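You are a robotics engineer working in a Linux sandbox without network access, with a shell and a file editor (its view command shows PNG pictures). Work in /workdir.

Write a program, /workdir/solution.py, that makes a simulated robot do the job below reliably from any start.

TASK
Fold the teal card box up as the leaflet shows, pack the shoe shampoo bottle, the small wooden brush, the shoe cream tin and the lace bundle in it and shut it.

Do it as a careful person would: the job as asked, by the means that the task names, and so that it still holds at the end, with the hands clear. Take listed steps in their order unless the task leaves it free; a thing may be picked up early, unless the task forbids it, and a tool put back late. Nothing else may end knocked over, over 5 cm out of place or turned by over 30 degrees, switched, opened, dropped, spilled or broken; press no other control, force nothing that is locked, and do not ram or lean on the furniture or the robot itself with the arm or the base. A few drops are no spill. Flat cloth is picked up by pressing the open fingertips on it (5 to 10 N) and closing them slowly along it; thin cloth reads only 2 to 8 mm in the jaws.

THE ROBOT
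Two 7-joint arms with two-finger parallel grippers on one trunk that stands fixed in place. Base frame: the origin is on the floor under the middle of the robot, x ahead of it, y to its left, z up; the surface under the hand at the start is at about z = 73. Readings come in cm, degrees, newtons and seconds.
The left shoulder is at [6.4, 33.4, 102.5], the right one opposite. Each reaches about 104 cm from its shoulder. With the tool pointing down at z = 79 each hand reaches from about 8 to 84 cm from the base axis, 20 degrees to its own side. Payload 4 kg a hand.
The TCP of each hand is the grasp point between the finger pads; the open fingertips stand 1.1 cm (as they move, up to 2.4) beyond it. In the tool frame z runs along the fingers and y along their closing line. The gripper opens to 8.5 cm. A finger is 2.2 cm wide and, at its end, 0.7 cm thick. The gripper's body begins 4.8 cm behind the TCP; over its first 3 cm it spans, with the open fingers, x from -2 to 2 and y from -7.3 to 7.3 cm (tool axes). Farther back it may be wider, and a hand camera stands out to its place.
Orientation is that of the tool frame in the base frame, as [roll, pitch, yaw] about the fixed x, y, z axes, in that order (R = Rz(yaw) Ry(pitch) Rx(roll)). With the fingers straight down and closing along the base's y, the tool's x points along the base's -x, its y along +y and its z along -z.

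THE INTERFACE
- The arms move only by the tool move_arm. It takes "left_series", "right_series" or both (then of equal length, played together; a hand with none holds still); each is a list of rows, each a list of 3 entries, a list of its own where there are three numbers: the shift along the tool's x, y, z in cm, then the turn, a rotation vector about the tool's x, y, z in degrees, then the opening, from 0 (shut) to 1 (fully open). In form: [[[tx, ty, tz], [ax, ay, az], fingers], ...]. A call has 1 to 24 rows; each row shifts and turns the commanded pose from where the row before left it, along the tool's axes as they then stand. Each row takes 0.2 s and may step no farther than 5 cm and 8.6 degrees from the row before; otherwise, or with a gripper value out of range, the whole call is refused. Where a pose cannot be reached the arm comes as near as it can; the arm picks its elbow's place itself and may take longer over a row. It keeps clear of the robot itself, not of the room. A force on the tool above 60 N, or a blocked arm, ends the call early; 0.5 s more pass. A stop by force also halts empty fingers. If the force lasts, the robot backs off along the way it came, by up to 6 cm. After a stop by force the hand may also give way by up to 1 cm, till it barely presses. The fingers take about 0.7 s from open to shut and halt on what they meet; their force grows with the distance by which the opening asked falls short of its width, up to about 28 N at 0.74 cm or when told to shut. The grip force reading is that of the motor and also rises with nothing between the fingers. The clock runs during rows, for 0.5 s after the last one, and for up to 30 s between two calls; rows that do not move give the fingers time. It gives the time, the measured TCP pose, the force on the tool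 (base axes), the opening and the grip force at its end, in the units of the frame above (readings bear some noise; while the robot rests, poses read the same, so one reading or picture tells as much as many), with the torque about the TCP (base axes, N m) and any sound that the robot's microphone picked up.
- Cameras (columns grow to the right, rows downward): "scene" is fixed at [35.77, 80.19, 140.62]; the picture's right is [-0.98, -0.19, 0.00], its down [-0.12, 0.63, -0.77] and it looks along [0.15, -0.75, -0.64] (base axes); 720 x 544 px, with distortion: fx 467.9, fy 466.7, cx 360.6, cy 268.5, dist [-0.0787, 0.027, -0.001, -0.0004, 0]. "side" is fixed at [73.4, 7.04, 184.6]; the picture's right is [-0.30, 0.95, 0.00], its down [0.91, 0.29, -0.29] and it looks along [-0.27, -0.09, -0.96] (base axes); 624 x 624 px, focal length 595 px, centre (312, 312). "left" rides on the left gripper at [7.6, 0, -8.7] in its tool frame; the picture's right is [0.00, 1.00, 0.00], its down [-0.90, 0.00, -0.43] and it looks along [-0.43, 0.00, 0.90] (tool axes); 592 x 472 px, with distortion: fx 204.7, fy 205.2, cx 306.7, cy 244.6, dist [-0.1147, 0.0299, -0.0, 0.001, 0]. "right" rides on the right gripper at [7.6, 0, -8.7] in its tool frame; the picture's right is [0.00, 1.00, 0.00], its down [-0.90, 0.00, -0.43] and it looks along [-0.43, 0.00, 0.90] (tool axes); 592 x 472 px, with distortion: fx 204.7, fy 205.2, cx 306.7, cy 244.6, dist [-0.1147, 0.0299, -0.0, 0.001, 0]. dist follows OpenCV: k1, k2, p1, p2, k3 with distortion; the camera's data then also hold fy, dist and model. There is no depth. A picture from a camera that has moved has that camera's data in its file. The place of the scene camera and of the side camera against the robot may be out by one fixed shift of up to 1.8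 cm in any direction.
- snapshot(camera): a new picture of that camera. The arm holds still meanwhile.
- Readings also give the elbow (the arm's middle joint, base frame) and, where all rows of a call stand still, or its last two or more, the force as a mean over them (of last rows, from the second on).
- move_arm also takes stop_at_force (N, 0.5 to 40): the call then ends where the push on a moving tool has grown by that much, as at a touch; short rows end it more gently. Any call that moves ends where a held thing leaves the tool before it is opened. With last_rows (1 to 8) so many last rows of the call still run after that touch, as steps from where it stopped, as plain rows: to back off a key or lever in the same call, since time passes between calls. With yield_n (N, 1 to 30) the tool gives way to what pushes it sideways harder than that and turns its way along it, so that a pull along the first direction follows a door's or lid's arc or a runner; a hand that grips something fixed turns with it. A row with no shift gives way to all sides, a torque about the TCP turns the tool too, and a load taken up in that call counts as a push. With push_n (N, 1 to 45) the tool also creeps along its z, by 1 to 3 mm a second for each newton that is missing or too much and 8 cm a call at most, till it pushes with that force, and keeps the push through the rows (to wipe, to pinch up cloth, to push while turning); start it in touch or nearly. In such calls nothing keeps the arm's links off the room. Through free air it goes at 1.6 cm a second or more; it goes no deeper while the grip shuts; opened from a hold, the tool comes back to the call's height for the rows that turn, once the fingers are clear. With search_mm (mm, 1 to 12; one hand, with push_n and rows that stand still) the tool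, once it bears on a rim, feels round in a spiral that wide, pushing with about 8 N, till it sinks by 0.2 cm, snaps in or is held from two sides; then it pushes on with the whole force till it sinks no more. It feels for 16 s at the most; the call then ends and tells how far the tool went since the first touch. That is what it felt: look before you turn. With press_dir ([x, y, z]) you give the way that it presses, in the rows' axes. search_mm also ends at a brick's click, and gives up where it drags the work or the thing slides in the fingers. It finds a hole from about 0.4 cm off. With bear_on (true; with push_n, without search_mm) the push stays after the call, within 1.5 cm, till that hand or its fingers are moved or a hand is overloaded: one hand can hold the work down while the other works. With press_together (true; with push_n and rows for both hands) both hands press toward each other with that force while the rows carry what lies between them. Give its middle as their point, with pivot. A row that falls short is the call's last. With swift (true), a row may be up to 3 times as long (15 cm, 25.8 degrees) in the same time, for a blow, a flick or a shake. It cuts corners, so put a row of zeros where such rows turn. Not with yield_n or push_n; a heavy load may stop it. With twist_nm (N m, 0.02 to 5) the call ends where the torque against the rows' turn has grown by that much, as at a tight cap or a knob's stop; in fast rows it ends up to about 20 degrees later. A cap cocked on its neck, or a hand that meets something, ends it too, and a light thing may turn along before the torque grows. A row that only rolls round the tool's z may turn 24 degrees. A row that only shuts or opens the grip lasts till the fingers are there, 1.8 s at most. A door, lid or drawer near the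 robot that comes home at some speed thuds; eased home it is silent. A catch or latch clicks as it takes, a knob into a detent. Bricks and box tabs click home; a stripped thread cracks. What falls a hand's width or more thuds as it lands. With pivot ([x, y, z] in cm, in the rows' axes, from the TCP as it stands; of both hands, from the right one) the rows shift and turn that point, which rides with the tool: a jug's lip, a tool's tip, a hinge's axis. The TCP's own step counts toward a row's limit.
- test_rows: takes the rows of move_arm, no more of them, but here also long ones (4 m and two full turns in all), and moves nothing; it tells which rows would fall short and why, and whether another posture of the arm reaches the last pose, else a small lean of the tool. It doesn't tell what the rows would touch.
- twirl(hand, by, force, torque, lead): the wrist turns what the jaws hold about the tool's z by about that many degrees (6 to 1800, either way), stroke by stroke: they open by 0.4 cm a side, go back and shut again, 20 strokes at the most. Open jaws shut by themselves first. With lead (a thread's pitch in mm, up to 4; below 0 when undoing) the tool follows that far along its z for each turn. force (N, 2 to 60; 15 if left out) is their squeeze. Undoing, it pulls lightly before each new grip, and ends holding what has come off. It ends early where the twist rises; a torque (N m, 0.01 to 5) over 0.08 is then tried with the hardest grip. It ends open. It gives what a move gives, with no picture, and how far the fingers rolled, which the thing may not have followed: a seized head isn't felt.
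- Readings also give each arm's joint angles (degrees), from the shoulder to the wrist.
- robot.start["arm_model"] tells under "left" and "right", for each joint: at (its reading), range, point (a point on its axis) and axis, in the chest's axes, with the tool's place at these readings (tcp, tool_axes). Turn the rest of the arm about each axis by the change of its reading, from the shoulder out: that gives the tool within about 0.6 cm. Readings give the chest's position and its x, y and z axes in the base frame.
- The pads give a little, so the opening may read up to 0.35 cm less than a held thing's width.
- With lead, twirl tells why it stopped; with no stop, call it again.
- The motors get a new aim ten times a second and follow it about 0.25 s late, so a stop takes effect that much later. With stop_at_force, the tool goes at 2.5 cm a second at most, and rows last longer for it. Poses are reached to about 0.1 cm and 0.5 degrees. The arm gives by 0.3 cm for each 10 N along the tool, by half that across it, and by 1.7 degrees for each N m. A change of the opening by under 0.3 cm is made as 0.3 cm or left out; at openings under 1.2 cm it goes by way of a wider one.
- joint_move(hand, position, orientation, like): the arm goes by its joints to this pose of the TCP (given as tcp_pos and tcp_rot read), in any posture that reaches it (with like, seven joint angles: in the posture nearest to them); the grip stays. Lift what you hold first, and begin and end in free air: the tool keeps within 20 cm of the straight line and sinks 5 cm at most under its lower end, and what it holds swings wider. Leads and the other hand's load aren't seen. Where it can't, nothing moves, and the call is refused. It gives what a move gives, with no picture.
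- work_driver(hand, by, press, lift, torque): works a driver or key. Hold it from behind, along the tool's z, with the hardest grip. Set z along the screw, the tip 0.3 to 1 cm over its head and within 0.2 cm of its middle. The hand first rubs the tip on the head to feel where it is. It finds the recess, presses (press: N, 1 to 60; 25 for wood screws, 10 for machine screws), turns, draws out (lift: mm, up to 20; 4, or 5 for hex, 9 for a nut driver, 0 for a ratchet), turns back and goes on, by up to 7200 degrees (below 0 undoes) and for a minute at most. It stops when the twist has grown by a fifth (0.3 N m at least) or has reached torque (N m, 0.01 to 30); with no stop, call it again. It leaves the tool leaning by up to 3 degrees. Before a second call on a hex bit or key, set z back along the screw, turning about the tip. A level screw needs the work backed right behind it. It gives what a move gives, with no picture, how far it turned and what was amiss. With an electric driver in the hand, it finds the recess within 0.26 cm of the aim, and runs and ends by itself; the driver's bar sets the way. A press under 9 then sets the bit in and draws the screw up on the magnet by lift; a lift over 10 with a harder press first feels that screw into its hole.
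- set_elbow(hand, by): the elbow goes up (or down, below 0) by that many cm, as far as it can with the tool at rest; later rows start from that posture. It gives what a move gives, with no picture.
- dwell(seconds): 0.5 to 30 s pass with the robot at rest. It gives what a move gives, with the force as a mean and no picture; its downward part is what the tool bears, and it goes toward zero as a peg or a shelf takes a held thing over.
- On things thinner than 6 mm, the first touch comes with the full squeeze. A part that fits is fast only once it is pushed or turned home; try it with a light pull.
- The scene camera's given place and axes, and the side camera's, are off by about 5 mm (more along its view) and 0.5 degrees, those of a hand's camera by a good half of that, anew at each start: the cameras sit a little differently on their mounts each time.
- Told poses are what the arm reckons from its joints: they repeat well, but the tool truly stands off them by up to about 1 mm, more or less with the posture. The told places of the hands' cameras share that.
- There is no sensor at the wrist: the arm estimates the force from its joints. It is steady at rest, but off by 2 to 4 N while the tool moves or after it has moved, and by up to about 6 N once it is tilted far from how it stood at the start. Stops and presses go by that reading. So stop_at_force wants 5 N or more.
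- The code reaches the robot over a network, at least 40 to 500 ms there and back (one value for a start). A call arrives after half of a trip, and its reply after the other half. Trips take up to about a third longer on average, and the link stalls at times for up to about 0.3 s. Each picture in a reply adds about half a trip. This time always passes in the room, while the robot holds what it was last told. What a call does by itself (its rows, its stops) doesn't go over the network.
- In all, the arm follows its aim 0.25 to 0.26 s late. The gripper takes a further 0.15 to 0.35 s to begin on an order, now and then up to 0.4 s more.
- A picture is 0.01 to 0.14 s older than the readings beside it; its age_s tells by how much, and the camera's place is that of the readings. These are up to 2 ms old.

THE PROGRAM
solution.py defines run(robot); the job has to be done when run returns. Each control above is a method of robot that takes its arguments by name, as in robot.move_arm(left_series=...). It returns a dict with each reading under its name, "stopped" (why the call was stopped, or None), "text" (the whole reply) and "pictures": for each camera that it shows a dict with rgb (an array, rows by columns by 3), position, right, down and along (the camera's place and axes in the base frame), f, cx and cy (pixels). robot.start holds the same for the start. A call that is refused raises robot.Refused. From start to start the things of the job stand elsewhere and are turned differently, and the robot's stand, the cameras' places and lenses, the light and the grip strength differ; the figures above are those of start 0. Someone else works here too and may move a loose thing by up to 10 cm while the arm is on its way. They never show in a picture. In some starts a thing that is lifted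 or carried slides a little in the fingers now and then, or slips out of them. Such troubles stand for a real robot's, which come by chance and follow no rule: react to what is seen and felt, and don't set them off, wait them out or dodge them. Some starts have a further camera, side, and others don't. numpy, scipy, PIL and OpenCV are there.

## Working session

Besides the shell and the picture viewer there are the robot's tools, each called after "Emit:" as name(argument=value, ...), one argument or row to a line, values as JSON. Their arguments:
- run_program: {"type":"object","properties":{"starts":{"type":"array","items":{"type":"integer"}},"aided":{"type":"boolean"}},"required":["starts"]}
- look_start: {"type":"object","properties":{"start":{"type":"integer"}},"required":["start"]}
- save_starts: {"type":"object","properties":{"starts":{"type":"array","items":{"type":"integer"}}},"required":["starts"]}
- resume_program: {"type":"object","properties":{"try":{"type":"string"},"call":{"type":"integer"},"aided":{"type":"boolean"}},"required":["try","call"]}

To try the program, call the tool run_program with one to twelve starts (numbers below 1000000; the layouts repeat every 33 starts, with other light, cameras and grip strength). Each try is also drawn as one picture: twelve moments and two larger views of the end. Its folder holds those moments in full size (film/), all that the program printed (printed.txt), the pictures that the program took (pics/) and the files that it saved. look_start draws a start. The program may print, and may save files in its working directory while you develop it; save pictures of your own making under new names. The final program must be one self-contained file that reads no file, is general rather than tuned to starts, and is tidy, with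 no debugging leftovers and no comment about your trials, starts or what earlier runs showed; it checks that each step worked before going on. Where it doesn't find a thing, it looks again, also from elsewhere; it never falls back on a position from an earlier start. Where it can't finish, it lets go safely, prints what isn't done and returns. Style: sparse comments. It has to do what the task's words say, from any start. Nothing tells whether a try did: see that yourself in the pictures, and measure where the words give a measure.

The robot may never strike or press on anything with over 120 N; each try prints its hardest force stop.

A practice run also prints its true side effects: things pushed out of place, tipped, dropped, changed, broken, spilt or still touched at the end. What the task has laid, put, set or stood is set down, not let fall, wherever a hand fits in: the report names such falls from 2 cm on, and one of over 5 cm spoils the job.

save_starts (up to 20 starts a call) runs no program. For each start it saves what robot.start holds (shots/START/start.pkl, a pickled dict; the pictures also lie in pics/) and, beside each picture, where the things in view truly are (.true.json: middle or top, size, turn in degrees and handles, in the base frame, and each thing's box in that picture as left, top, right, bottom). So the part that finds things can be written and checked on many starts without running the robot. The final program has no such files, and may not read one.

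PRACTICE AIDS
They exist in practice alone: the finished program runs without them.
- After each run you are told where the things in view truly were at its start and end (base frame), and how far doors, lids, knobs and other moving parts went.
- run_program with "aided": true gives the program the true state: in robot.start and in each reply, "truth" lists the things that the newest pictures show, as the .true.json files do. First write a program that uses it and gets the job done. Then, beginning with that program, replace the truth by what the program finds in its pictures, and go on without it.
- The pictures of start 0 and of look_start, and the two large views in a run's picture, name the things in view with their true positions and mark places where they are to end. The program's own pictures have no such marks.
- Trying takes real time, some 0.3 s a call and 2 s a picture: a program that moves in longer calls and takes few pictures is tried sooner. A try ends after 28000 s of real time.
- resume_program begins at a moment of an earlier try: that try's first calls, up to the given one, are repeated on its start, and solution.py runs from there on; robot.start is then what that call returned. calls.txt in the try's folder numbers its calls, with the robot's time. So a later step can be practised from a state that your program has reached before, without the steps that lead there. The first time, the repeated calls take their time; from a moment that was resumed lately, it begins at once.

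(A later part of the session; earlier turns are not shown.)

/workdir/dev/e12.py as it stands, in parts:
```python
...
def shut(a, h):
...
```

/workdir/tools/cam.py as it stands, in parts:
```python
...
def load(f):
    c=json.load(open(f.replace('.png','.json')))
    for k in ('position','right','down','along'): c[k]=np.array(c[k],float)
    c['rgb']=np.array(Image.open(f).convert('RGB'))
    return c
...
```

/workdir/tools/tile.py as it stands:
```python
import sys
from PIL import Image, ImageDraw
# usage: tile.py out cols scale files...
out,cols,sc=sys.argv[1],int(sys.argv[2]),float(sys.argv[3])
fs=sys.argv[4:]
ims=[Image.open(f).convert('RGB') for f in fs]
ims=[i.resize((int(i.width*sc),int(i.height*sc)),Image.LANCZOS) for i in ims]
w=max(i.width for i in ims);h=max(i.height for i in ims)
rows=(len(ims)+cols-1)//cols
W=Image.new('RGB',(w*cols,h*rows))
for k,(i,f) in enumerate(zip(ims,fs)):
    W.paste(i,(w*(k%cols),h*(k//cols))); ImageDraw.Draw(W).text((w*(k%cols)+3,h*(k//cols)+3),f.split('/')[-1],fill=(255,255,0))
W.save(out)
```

Emit:
resume_program(
  try="037_start1",
  call=231,
  aided=true,
)

```text
start 1: the program ran to its end; ended at 684 s after 72 calls; force stops 0; side effects: none; picture: runs/038_start1/film.png
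truly, at the start (base frame, cm): teal card box middle [63.1, 17.9, 73.1], turned 28.0 degrees; shoe shampoo bottle middle [57.8, -14.7, 74.4], turned 73.0 degrees; teal card box inside top [63.0, 18.0, 73.3], turned 28.0 degrees; small wooden brush middle [64.1, -16.7, 74.5], turned 68.0 degrees; shoe cream tin middle [70.7, -19.0, 74.4], turned 71.0 degrees; lace bundle middle [77.3, -21.2, 74.3], turned 75.0 degrees; teal card box left back ear middle [46.0, 22.1, 73.1], turned to 0.0 degrees (shut 90.0, open 0.0); teal card box left side middle [51.6, 11.7, 73.1], turned to 0.0 degrees (shut 90.0, open 0.0); teal card box back wall middle [57.4, 28.5, 73.1], turned to -0.0 degrees (shut 90.0, open 0.0); cream goods tray middle [67.3, -17.8, 73.6], turned 71.0 degrees; teal card box left lid wing middle [41.2, 33.4, 73.1], turned to 0.0 degrees (shut 90.0, open 0.0); teal card box left front ear middle [57.1, 1.4, 73.1], turned to -0.0 degrees (shut 90.0, open 0.0); teal card box lid middle [51.9, 38.7, 73.1], turned to -0.0 degrees (shut 90.0, open 0.0); teal card box front wall middle [68.8, 7.2, 73.1], turned to -0.0 degrees (shut 90.0, open 0.0); teal card box right back ear middle [69.0, 34.4, 73.1], turned to 0.0 degrees (shut 90.0, open 0.0); teal card box wall top middle [70.3, 4.4, 73.1], turned to 0.0 degrees (shut 90.0, open 0.0)
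truly, at the end (base frame, cm): teal card box middle [55.3, 6.9, 73.1], turned 0.0 degrees; teal card box wall top middle [55.3, -1.9, 79.0], turned to 85.1 degrees (shut 90.0, open 0.0); teal card box lid middle [55.3, 7.6, 78.7], turned to 93.4 degrees (shut 90.0, open 0.0); teal card box lid flap middle [55.3, -1.1, 76.1], turned to 86.4 degrees (shut 90.0, open 0.0); teal card box inner wall middle [55.3, -1.6, 76.2], turned to 94.2 degrees (shut 90.0, open 0.0); teal card box front wall middle [55.3, -2.3, 76.1], turned to 89.5 degrees (shut 90.0, open 0.0); teal card box back wall middle [55.4, 16.2, 76.1], turned to 87.9 degrees (shut 90.0, open 0.0); teal card box left back ear middle [48.2, 15.8, 76.1], turned to 89.6 degrees (shut 90.0, open 0.0); teal card box right lid wing middle [64.8, 7.2, 76.5], turned to 95.0 degrees (shut 90.0, open 0.0); teal card box left lid wing middle [45.8, 7.4, 76.5], turned to 94.9 degrees (shut 90.0, open 0.0); teal card box right side middle [65.5, 6.8, 76.1], turned to 89.5 degrees (shut 90.0, open 0.0); teal card box left side middle [45.1, 7.0, 76.1], turned to 89.5 degrees (shut 90.0, open 0.0); cream goods tray middle [67.4, -17.8, 73.6], turned 71.0 degrees; box folding leaflet middle [96.9, 1.7, 86.3], turned -89.0 degrees
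truly, parts that move: teal card box left back ear turns from 90 (shut) to 0 (open) degrees: 0 at the start, 0 to 90 on the way, 89.6 at the end; teal card box left side turns from 90 (shut) to 0 (open) degrees: 0 at the start, 0 to 89.5 on the way, 89.5 at the end; teal card box back wall turns from 90 (shut) to 0 (open) degrees: -0 at the start, -0 to 90.4 on the way, 87.9 at the end; teal card box left lid wing turns from 90 (shut) to 0 (open) degrees: 0 at the start, 0 to 95.3 on the way, 94.9 at the end; teal card box left front ear turns from 90 (shut) to 0 (open) degrees: -0 at the start, -0 to -0 on the way, -0 at the end; teal card box lid turns from 90 (shut) to 0 (open) degrees: -0 at the start, -0.7 to 93.4 on the way, 93.4 at the end; teal card box front wall turns from 90 (shut) to 0 (open) degrees: -0 at the start, -0 to 89.6 on the way, 89.5 at the end; teal card box right back ear turns from 90 (shut) to 0 (open) degrees: 0 at the start, 0 to 90 on the way, 89.6 at the end
-2.62 1.10|2 -1 3|w2.8) [55.4 7.5 73.1 y0 t0]
  at [ 0.3 -2.6  1.2] 90.0 0
shoe cream tin 5.43 41.0
set t584 BW=34 rw=95 r(0.11 4.67 1.31|2 -0 4|w5.4) [55.4 7.5 73.1 y0 t0]
  at [0.2 4.7 1.3] 90.0 0
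upright t608 LID=6 lw=95 rw=95 FL=48 l(1.35 -0.07 20.56|2 -2 1|w0.0) [55.4 7.5 73.1 y0 t0]
half t612 BW=90 LID=59 lw=95 rw=95 FL=48 l(-7.92 -0.07 11.40|0 -0 2|w0.0) [55.4 7.5 73.1 y0 t0]
rest t621 LID=30 lw=95 rw=95 FL=48 l(13.16 -0.02 19.05|-1 -1 0|w0.0) [55.4 7.5 73.1 y0 t0]
behind t626 BW=45 LID=30 lw=95 rw=95 FL=48 l(11.03 0.04 8.99|0 0 -1|w8.0) r(-19.26 -0.04 4.35|0 -3 -0|w0.0) [55.4 7.5 73.1 y0 t0]
push t629 BW=70 LID=37 lw=95 rw=95 l(2.04 -0.02 8.95|2 2 -1|w8.0) r(-19.26 -0.04 4.35|0 -3 -0|w0.0) [55.4 7.5 73.1 y0 t0]
push t630 BW=80 LID=43 lw=95 rw=95 l(-0.50 0.03 8.00|-0 1 -0|w8.0) r(-19.26 -0.04 4.35|0 -3 -0|w0.0) [55.4 7.5 73.1 y0 t0]
push t632 BW=90 LID=49 lw=95 rw=95 FL=48 l(-2.15 -0.04 6.81|2 1 2|w8.0) r(-19.26 -0.04 4.35|0 -3 -0|w0.0) [55.4 7.5 73.1 y0 t0]
push t633 BW=90 LID=62 lw=95 rw=95 FL=48 l(-2.71 -0.04 6.19|3 -0 2|w8.0) r(-19.31 -0.06 4.34|-2 -2 -1|w0.0) [55.4 7.4 73.1 y0 t0]
off t636 BW=90 LID=62 lw=95 rw=95 FL=48 l(-2.74 -0.02 6.27|1 0 2|w8.0) r(-25.40 -0.07 8.96|0 0 -0|w0.0) [55.4 7.4 73.1 y0 t0]
flap t638 BW=90 LID=62 lw=95 rw=95 FL=48 r(3.33 0.10 9.07|0 1 1|w0.0) [55.4 7.4 73.1 y0 t0]
flap t639 BW=90 LID=62 lw=95 rw=95 FL=53 r(2.26 0.08 8.20|1 1 2|w0.0) [55.4 7.4 73.1 y0 t0]
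flap t641 BW=90 LID=60 lw=95 rw=95 FL=76 r(1.01 0.13 7.03|3 1 0|w0.0) [55.4 7.4 73.1 y0 t0]
flap t642 BW=90 LID=59 lw=95 rw=95 FL=90 r(-0.12 0.17 6.72|4 2 1|w0.0) [55.4 7.4 73.1 y0 t0]
down t644 BW=90 LID=64 lw=95 rw=95 FL=99 l(-2.86 -0.13 6.35|3 1 7|w8.1) r(-18.19 -0.12 6.67|-3 -3 1|w0.0) [55.4 7.4 73.1 y0 t0]
down t645 BW=90 LID=74 lw=95 rw=95 FL=105 l(-3.18 -0.08 5.80|2 1 6|w8.1) r(-18.10 -0.12 6.78|-3 -2 1|w0.0) [55.4 7.3 73.1 y0 t0]
off t647 BW=90 LID=74 lw=95 rw=95 FL=97 l(-3.13 -0.07 5.78|2 0 5|w8.1) r(-22.30 -0.08 7.40|2 -1 1|w0.0) [55.4 7.3 73.1 y0 t0]
down t648 BW=90 LID=84 lw=95 rw=95 FL=95 l(-3.46 -0.02 5.14|1 -1 2|w8.0) r(-22.34 -0.08 7.39|2 -1 1|w0.0) [55.3 6.9 73.1 y0 t0]
let go t650 BW=87 LID=86 lw=95 rw=95 FL=92 l(2.35 0.06 17.67|0 -0 -1|w8.0) r(-22.34 -0.09 7.40|2 -2 1|w0.0) [55.3 6.9 73.1 y0 t0]
pressed t655 BW=88 LID=93 lw=95 rw=95 FL=87 r(-2.94 0.11 5.81|1 2 3|w0.0) [55.3 6.9 73.1 y0 t0]
shut t662 BW=88 LID=93 lw=95 rw=95 FL=86 r(-2.97 0.11 16.04|0 0 -2|w0.0) [55.3 6.9 73.1 y0 t0]
done t683 BW=88 LID=93 lw=95 rw=95 FL=86 [55.3 6.9 73.1 y0 t0]
```

```bash
cd /workdir && cut -c1-170 runs/038_start1/printed.txt | sed 's/lw=95 rw=95//' | head -20; python3 tools/tile.py view/a.png 4 0.55 $(ls runs/038_start1/pics/*_right.png | tail -1) $(ls runs/038_start1/pics/*_scene.png | tail -7)
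```

```text
shoe shampoo bottle 3.81 40.0
set t539 BW=34 lw=95 FL=46 r(-5.36 -2.25 1.42|1 -1 2|w3.8) [55.4 7.5 73.1 y0 t0]
  at [-5.3 -2.3  1.3] 89.0 0
small wooden brush 3.19 39.4
set t554 BW=34 rw=95 FL=46 r(5.73 -2.26 1.35|1 0 1|w3.2) [55.4 7.5 73.1 y0 t0]
  at [ 5.9 -2.4  1.4] 90.0 0
lace bundle 2.8 39.9
set t569 BW=34 FL=46 r(0.34 -2.62 1.10|2 -1 3|w2.8) [55.4 7.5 73.1 y0 t0]
  at [ 0.3 -2.6  1.2] 90.0 0
shoe cream tin 5.43 41.0
set t584 BW=34 rw=95 r(0.11 4.67 1.31|2 -0 4|w5.4) [55.4 7.5 73.1 y0 t0]
  at [0.2 4.7 1.3] 90.0 0
upright t608 LID=6  FL=48 l(1.35 -0.07 20.56|2 -2 1|w0.0) [55.4 7.5 73.1 y0 t0]
half t612 BW=90 LID=59  FL=48 l(-7.92 -0.07 11.40|0 -0 2|w0.0) [55.4 7.5 73.1 y0 t0]
rest t621 LID=30  FL=48 l(13.16 -0.02 19.05|-1 -1 0|w0.0) [55.4 7.5 73.1 y0 t0]
behind t626 BW=45 LID=30  FL=48 l(11.03 0.04 8.99|0 0 -1|w8.0) r(-19.26 -0.04 4.35|0 -3 -0|w0.0) [55.4 7.5 73.1 y0 t0]
push t629 BW=70 LID=37  l(2.04 -0.02 8.95|2 2 -1|w8.0) r(-19.26 -0.04 4.35|0 -3 -0|w0.0) [55.4 7.5 73.1 y0 t0]
push t630 BW=80 LID=43  l(-0.50 0.03 8.00|-0 1 -0|w8.0) r(-19.26 -0.04 4.35|0 -3 -0|w0.0) [55.4 7.5 73.1 y0 t0]
push t632 BW=90 LID=49  FL=48 l(-2.15 -0.04 6.81|2 1 2|w8.0) r(-19.26 -0.04 4.35|0 -3 -0|w0.0) [55.4 7.5 73.1 y0 t0]
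push t633 BW=90 LID=62  FL=48 l(-2.71 -0.04 6.19|3 -0 2|w8.0) r(-19.31 -0.06 4.34|-2 -2 -1|w0.0) [55.4 7.4 73.1 y0 t0]
```

View /workdir/view/a.png

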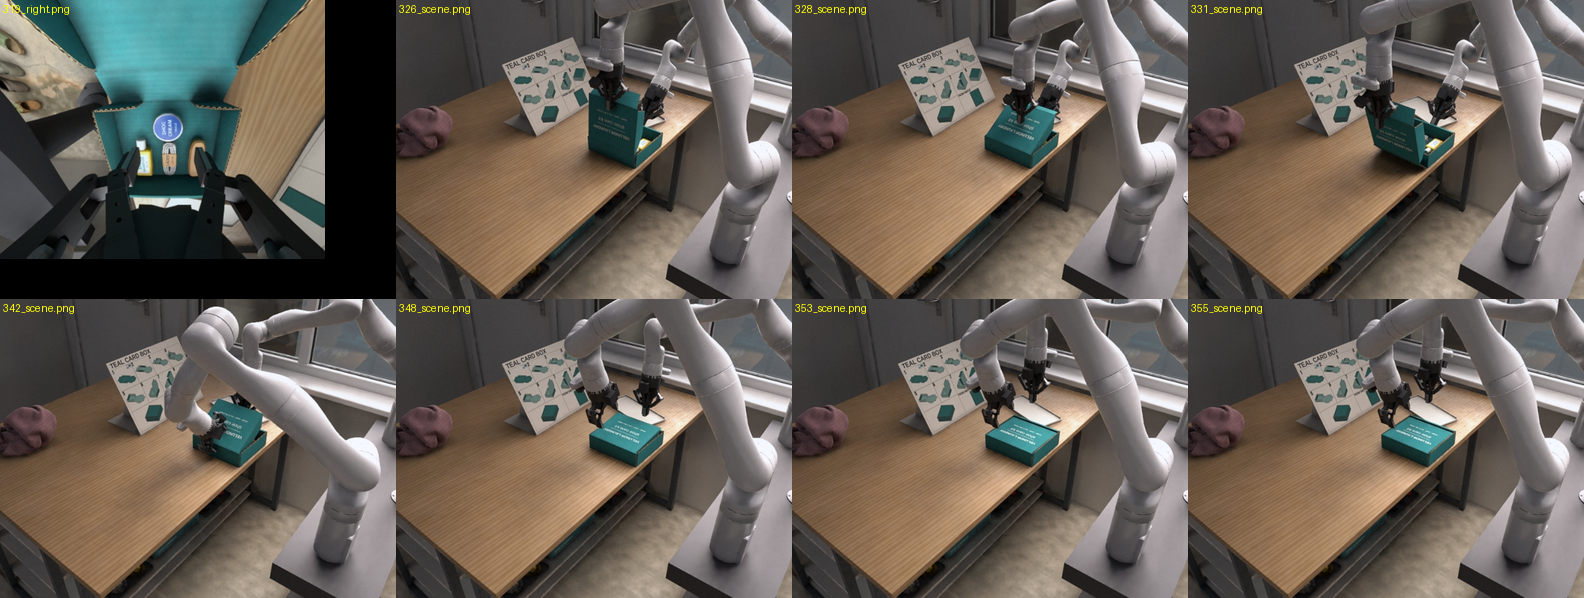

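```bash
cd /workdir
cat tools/cam.py; python3 - <<'E'
import json,pickle,numpy as np
for s in range(33):
    st=pickle.load(open(f'/workdir/shots/{s}/start.pkl','rb'))
    T={}
    for c in ('scene','side','left','right'):
        try: d=json.load(open(f'/workdir/shots/{s}/pics/000_{c}.true.json'))
        except: continue
        for t in (d if isinstance(d,list) else d.get('things',d)): T[t['name']]=t
    b=T['teal card box']; tr=T.get('cream goods tray'); lf=T.get('box folding leaflet')
    print(s,b['centre'],b['yaw'],'tray',tr and (tr['centre'][:2],tr['yaw']),'leaf',lf and (lf['centre'],lf['yaw']), np.round(st['pictures']['scene']['position']), ''.join(k[0:2] for k in st['pictures']), st['chest position'], [n for n in T if 'teal' not in n and not any(k in n for k in('shoe','brush','lace','tray','leaflet'))])
E
```

```text
import json,numpy as np,cv2
from PIL import Image
def load(f):
    c=json.load(open(f.replace('.png','.json')))
    for k in ('position','right','down','along'): c[k]=np.array(c[k],float)
    c['rgb']=np.array(Image.open(f).convert('RGB'))
    return c
def project(c,P):
    d=np.asarray(P,float)-c['position']
    z=d@c['along']; x=d@c['right']/z; y=d@c['down']/z
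    k=c.get('dist')
    r2=x*x+y*y
    if k is not None:
        k1,k2,p1,p2,k3=k
        s=1+k1*r2+k2*r2*r2+k3*r2**3
        x,y=x*s+2*p1*x*y+p2*(r2+2*x*x),y*s+p1*(r2+2*y*y)+2*p2*x*y
    u=c['cx']+c['f']*x; v=c['cy']+c.get('fy',c['f'])*y
    bad=(z<=0.1)|(r2>6)
    return np.where(bad,-1e4,u),np.where(bad,-1e4,v)
def rectify(c,o,ex,ey,xr,yr,s):
    X,Y=np.meshgrid(np.arange(xr[0],xr[1],1/s),np.arange(yr[1],yr[0],-1/s))
    P=np.asarray(o)+X[...,None]*np.asarray(ex)+Y[...,None]*np.asarray(ey)
    u,v=project(c,P)
    return cv2.remap(c['rgb'],u.astype(np.float32),v.astype(np.float32),cv2.INTER_CUBIC)
0 [47.5, 11.0, 73.1] -22.0 tray ([47.8, -39.8], 122.0) leaf None [ 36.  80. 141.] scrilesi [-0.01, 0.02, 102.5] []
1 [63.1, 17.9, 73.1] 28.0 tray ([67.3, -17.8], 71.0) leaf None [ -7. 105. 151.] scrilesi [-0.0, 0.0, 102.48] []
2 [66.9, 28.6, 73.1] 143.0 tray ([67.1, -21.2], -59.0) leaf None [ 76. -45. 160.] scrilesi [0.0, 0.01, 102.49] []
3 [51.7, 17.7, 73.1] -28.0 tray ([58.6, -30.6], -92.0) leaf None [  8. -29. 166.] scrilesi [0.01, 0.0, 102.48] []
4 [56.3, 27.7, 73.1] -7.0 tray ([56.0, -22.6], -178.0) leaf None [  7. -36. 157.] scrilesi [-0.01, -0.01, 102.49] []
5 [49.9, 19.0, 73.1] -166.0 tray ([49.4, -29.1], 68.0) leaf None [ 15.  69. 139.] scrilesi [0.02, -0.02, 102.48] []
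6 [59.7, 19.5, 73.1] -164.0 tray ([58.4, -26.4], -102.0) leaf None [  9.  67. 137.] scrilesi [0.0, 0.0, 102.49] []
7 [60.6, 23.8, 73.1] -24.0 tray ([61.7, -34.8], 33.0) leaf None [  5.  73. 143.] scrilesi [0.02, 0.01, 102.49] []
8 [63.8, 22.0, 73.1] 12.0 tray ([70.8, -25.0], -96.0) leaf None [ 22. -24. 166.] scrilesi [0.0, -0.01, 102.47] []
9 [60.5, 29.4, 73.1] 32.0 tray ([65.1, -29.2], -154.0) leaf None [ 46.  89. 161.] scrilesi [-0.01, 0.0, 102.48] []
10 [57.9, 17.7, 73.1] 178.0 tray None leaf None [ 19.  67. 132.] scrilesi [-0.0, 0.01, 102.48] []
11 [58.1, 26.3, 73.1] 160.0 tray ([56.8, -30.9], -37.0) leaf None [107.  17. 165.] scrilesi [0.01, 0.01, 102.48] []
12 [58.8, 26.9, 73.1] 155.0 tray None leaf None [ 25.  83. 134.] scrilesi [-0.01, 0.0, 102.49] []
13 [50.3, 30.7, 73.1] -162.0 tray ([52.7, -20.0], -100.0) leaf None [  3. -24. 157.] scrilesi [0.0, 0.0, 102.48] []
14 [61.2, 29.7, 73.1] -4.0 tray ([62.8, -24.0], 178.0) leaf None [130.  45. 166.] scrilesi [-0.01, -0.02, 102.5] []
15 [43.3, 23.4, 73.1] 178.0 tray ([48.9, -28.8], -125.0) leaf None [114. -12. 147.] scrilesi [-0.0, -0.0, 102.48] []
16 [56.8, 26.4, 73.1] 151.0 tray None leaf None [ 16.  69. 152.] scrilesi [0.01, 0.0, 102.48] []
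17 [56.0, 23.3, 73.1] 177.0 tray ([62.0, -26.6], -106.0) leaf None [ 12.  67. 138.] scrilesi [-0.01, 0.0, 102.48] []
18 [58.4, 20.2, 73.1] 146.0 tray ([67.4, -28.6], 123.0) leaf None [ 25.  66. 144.] scrilesi [-0.01, -0.01, 102.47] []
19 [61.6, 23.5, 73.1] 155.0 tray ([63.9, -30.7], 9.0) leaf None [104.  35. 165.] scrilesi [0.02, -0.0, 102.47] []
20 [61.3, 22.4, 73.1] 151.0 tray None leaf None [ 28.  77. 135.] scrilesi [0.01, -0.01, 102.48] []
21 [59.6, 27.2, 73.1] -157.0 tray ([64.4, -23.2], -82.0) leaf None [ 86. -44. 156.] scrilesi [0.01, 0.0, 102.49] []
22 [52.6, 9.8, 73.1] 168.0 tray ([65.9, -42.2], 8.0) leaf None [ 19.  55. 143.] scrilesi [0.0, -0.01, 102.47] []
23 [66.1, 24.6, 73.1] 18.0 tray ([70.3, -25.2], -4.0) leaf None [ 39.  66. 170.] scrilesi [-0.0, 0.01, 102.49] []
24 [52.6, 26.6, 73.1] -27.0 tray ([62.9, -29.2], -108.0) leaf None [-14. -36. 143.] scrilesi [-0.01, -0.01, 102.47] []
25 [43.8, 21.2, 73.1] 10.0 tray ([59.5, -20.9], 91.0) leaf None [  5. -35. 156.] scrilesi [0.0, 0.02, 102.48] []
26 [62.1, 16.3, 73.1] 173.0 tray ([63.2, -33.5], 76.0) leaf None [ 22.  63. 138.] scrilesi [-0.0, -0.01, 102.46] []
27 [62.0, 26.7, 73.1] 147.0 tray None leaf None [ 40.  61. 171.] scrilesi [0.0, -0.01, 102.47] []
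28 [46.7, 26.5, 73.1] -168.0 tray ([65.7, -30.1], -97.0) leaf None [ 25.  67. 159.] scrilesi [0.01, 0.0, 102.47] []
29 [58.5, 6.3, 73.1] -168.0 tray ([56.4, -41.0], -101.0) leaf None [ 13.  90. 149.] scrilesi [-0.02, -0.01, 102.46] []
30 [55.5, 19.8, 73.1] 165.0 tray ([68.1, -30.6], 162.0) leaf None [ 33.  66. 147.] scrilesi [0.0, -0.0, 102.47] []
31 [55.6, 28.1, 73.1] 30.0 tray ([66.5, -29.3], -55.0) leaf None [ -0. -41. 160.] scrilesi [0.0, 0.01, 102.47] []
32 [55.7, 11.0, 73.1] 149.0 tray None leaf None [ 16.  92. 155.] scrilesi [0.01, -0.01, 102.47] []
```

```bash
cd /workdir; ls; wc -l dev/*.py; cat dev/core.py
```

```text
__pycache__
dev
pics
runs
shots
solution.py
start0
tools
view
   79 dev/base.py
  201 dev/core.py
   34 dev/dbg.py
   18 dev/e1.py
   44 dev/e10.py
   60 dev/e11.py
   65 dev/e12.py
   44 dev/e2.py
   18 dev/e3.py
   60 dev/e4.py
   29 dev/e5.py
   84 dev/e6.py
   63 dev/e7.py
   77 dev/e8.py
  117 dev/e9.py
    9 dev/r.py
 1002 total
import math
import re

import cv2
import numpy as np
from scipy import optimize
from scipy.spatial.transform import Rotation

HANDS = ('left', 'right')
OTHER = {'left': 'right', 'right': 'left'}
SHOULDER = {'left': np.array([6.4, 33.4, 102.5]), 'right': np.array([6.4, -33.4, 102.5])}
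FULL = 8.5
UP = np.array([0.0, 0.0, 1.0])


class Trouble(Exception):
    pass


def sin(deg):
    return math.sin(math.radians(deg))


def cos(deg):
    return math.cos(math.radians(deg))


def wrap(deg):
    return (deg + 180.0) % 360.0 - 180.0


def turn(vector):
    return Rotation.from_rotvec(np.asarray(vector, float), degrees=True).as_matrix()


def rotvec(matrix):
    return Rotation.from_matrix(matrix).as_rotvec(degrees=True)


def finger_reach(width):
    """How far the fingertips stand beyond the TCP at this opening."""
    return 2.36 - 1.26 * (max(width - 0.8, 0.0) / 7.7) ** 2.15


class Pose:
    """A hand: the point between its fingertips, the heading of its camera, the lean of its wrist, its opening."""

    def __init__(self, tip, heading, lean=(0.0, 0.0), width=0.0):
        self.tip = np.array(tip, float)
        self.heading = float(heading)
        self.lean = np.array(lean, float)
        self.width = float(width)

    def but(self, **changes):
        return Pose(**{**vars(self), **changes})

    def shifted(self, by):
        return self.but(tip=self.tip + by)

    def axes(self):
        return turn([-self.lean[1], self.lean[0], 0]) @ turn([0, 0, self.heading]) @ np.diag([1.0, -1.0, -1.0])

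    def tcp(self):
        return self.tip - self.axes()[:, 2] * finger_reach(self.width)

    def wrist(self):
        return self.tcp() - self.axes()[:, 2] * 31.0

    def toward(self, goal, part):
        mix = lambda a, b: a + (b - a) * part
        return Pose(mix(self.tip, goal.tip), mix(self.heading, goal.heading), mix(self.lean, goal.lean),
                    mix(self.width, goal.width))


class Arms:
    """Moves the hands through absolute poses and keeps the commanded ones."""

    def __init__(self, robot):
        self.robot = robot
        self.read = dict(robot.start)
        self.aim = {}
        self.loaded = False
        for hand in HANDS:
            self.aim[hand] = self.actual(hand, min(self.read[hand + '_width'], FULL))
            self.aim[hand].heading = self.near_heading(hand, self.aim[hand].heading)

    def near_heading(self, hand, heading):
        roll = self.read[hand + '_joint angles'][6]
        guess = self.bearing(hand, self.read[hand + '_tcp_pos']) + (roll if hand == 'right' else -roll)
        return guess + wrap(heading - guess)

    def bearing(self, hand, point):
        return math.degrees(math.atan2(point[1] - SHOULDER[hand][1], point[0] - SHOULDER[hand][0]))

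    def actual(self, hand, width=None):
        width = self.read[hand + '_width'] if width is None else width
        axes = Rotation.from_euler('xyz', self.read[hand + '_tcp_rot'], degrees=True).as_matrix()
        back = -axes[:, 2]
        side = math.hypot(back[0], back[1])
        lean = back[:2] / max(side, 1e-9) * math.degrees(math.atan2(side, back[2]))
        flat = turn([lean[1], -lean[0], 0]) @ axes
        heading = math.degrees(math.atan2(flat[1, 0], flat[0, 0]))
        if hand in self.aim:
            heading = self.aim[hand].heading + wrap(heading - self.aim[hand].heading)
        return Pose(np.array(self.read[hand + '_tcp_pos']) + axes[:, 2] * finger_reach(width), heading, lean, width)

    def force(self, hand):
        return np.array(self.read[hand + '_wrist_force'], float)

    def width(self, hand):
        return self.read[hand + '_width']

    def unwrapped(self, hand, pose):
        """The same pose, with its heading inside the range of the last joint."""
        middle = self.bearing(hand, pose.wrist())
        return pose.but(heading=middle + wrap(pose.heading - middle))

    def steps(self, hand, poses, speed):
        out, last = [], self.aim[hand]
        for pose in poses:
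            pose = self.unwrapped(hand, pose)
            swing = math.hypot(pose.heading - last.heading, np.linalg.norm(pose.lean - last.lean))
            count = max(1, math.ceil(np.linalg.norm(pose.tip - last.tip) / (0.2 * speed) - 1e-6),
                        math.ceil(np.linalg.norm(pose.tcp() - last.tcp()) / 4.5), math.ceil(swing / 7.5))
            out += [last.toward(pose, (i + 1) / count) for i in range(count)]
            last = pose
        return out

    def rows(self, hand, steps):
        out, last = [], self.aim[hand]
        for pose in steps:
            axes = last.axes()
            out.append([(axes.T @ (pose.tcp() - last.tcp())).tolist(), rotvec(axes.T @ pose.axes()).tolist(),
                        float(np.clip(pose.width / FULL, 0, 1))])
            last = pose
        return out

    def move(self, paths, speed=20.0, settle=0, **options):
        """Plays a list of poses for each hand. Gives the reason if the move was stopped."""
        steps = {hand: self.steps(hand, poses, speed) for hand, poses in paths.items()}
        total = max(len(s) for s in steps.values()) + settle
        steps = {hand: s + s[-1:] * (total - len(s)) for hand, s in steps.items()}
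        done = slips = 0
        while done < total:
            part = {hand: s[done:done + 24] for hand, s in steps.items()}
            self.read.update(self.robot.move_arm(
                **{hand + '_series': self.rows(hand, s) for hand, s in part.items()}, **options))
            self.heard()
            lines = self.read['text'].splitlines()
            reason = self.read['stopped'] or next((s for s in lines if 'short by' in s or 'out of reach' in s), None)
            for hand, s in part.items():
                self.aim[hand] = self.actual(hand, s[-1].width) if reason else s[-1]
            if not reason:
                done += 24
                continue
            row = re.search(r'stopped in row (\d+).*held thing left', self.read['text'])
            if self.loaded or not row or slips > 5:
                return reason
            slips += 1
            done = min(done + int(row.group(1)) - 1, total - 1)
            steps = {hand: self.steps(hand, s[done:], speed) for hand, s in steps.items()}
            total, done = max(len(s) for s in steps.values()), 0
            steps = {hand: s + s[-1:] * (total - len(s)) for hand, s in steps.items()}
        return None

    def heard(self):
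        pass

    def go(self, hand, *poses, **options):
        return self.move({hand: list(poses)}, **options)

    def wait(self, seconds):
        self.read.update(self.robot.dwell(seconds=seconds))
        self.heard()

    def picture(self, camera):
        reply = self.robot.snapshot(camera=camera)
        self.read['truth'] = reply.get('truth')
        return reply['pictures'][camera]


class Frame:
    """The blank's own axes: x across it, y from the front wall to the lid, z up from the table."""

    def __init__(self, x, y, yaw, z):
        self.origin = np.array([x, y, z], float)
        self.yaw = float(yaw)
        self.axes = turn([0, 0, yaw])

    def point(self, *p):
        return self.origin + self.axes @ np.array(p, float)

    def local(self, p):
        return (np.asarray(p, float) - self.origin) @ self.axes

    def pose(self, tip, heading, lean=(0.0, 0.0), width=0.0):
        return Pose(self.point(*tip), heading + self.yaw, self.axes[:2, :2] @ np.array(lean, float), width)

    def crease(self, x, y, outward):
        """Axes on a crease, with x pointing out along the flat panel."""
        return Frame(*self.point(x, y, 0)[:2], self.yaw + outward, self.origin[2])
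```

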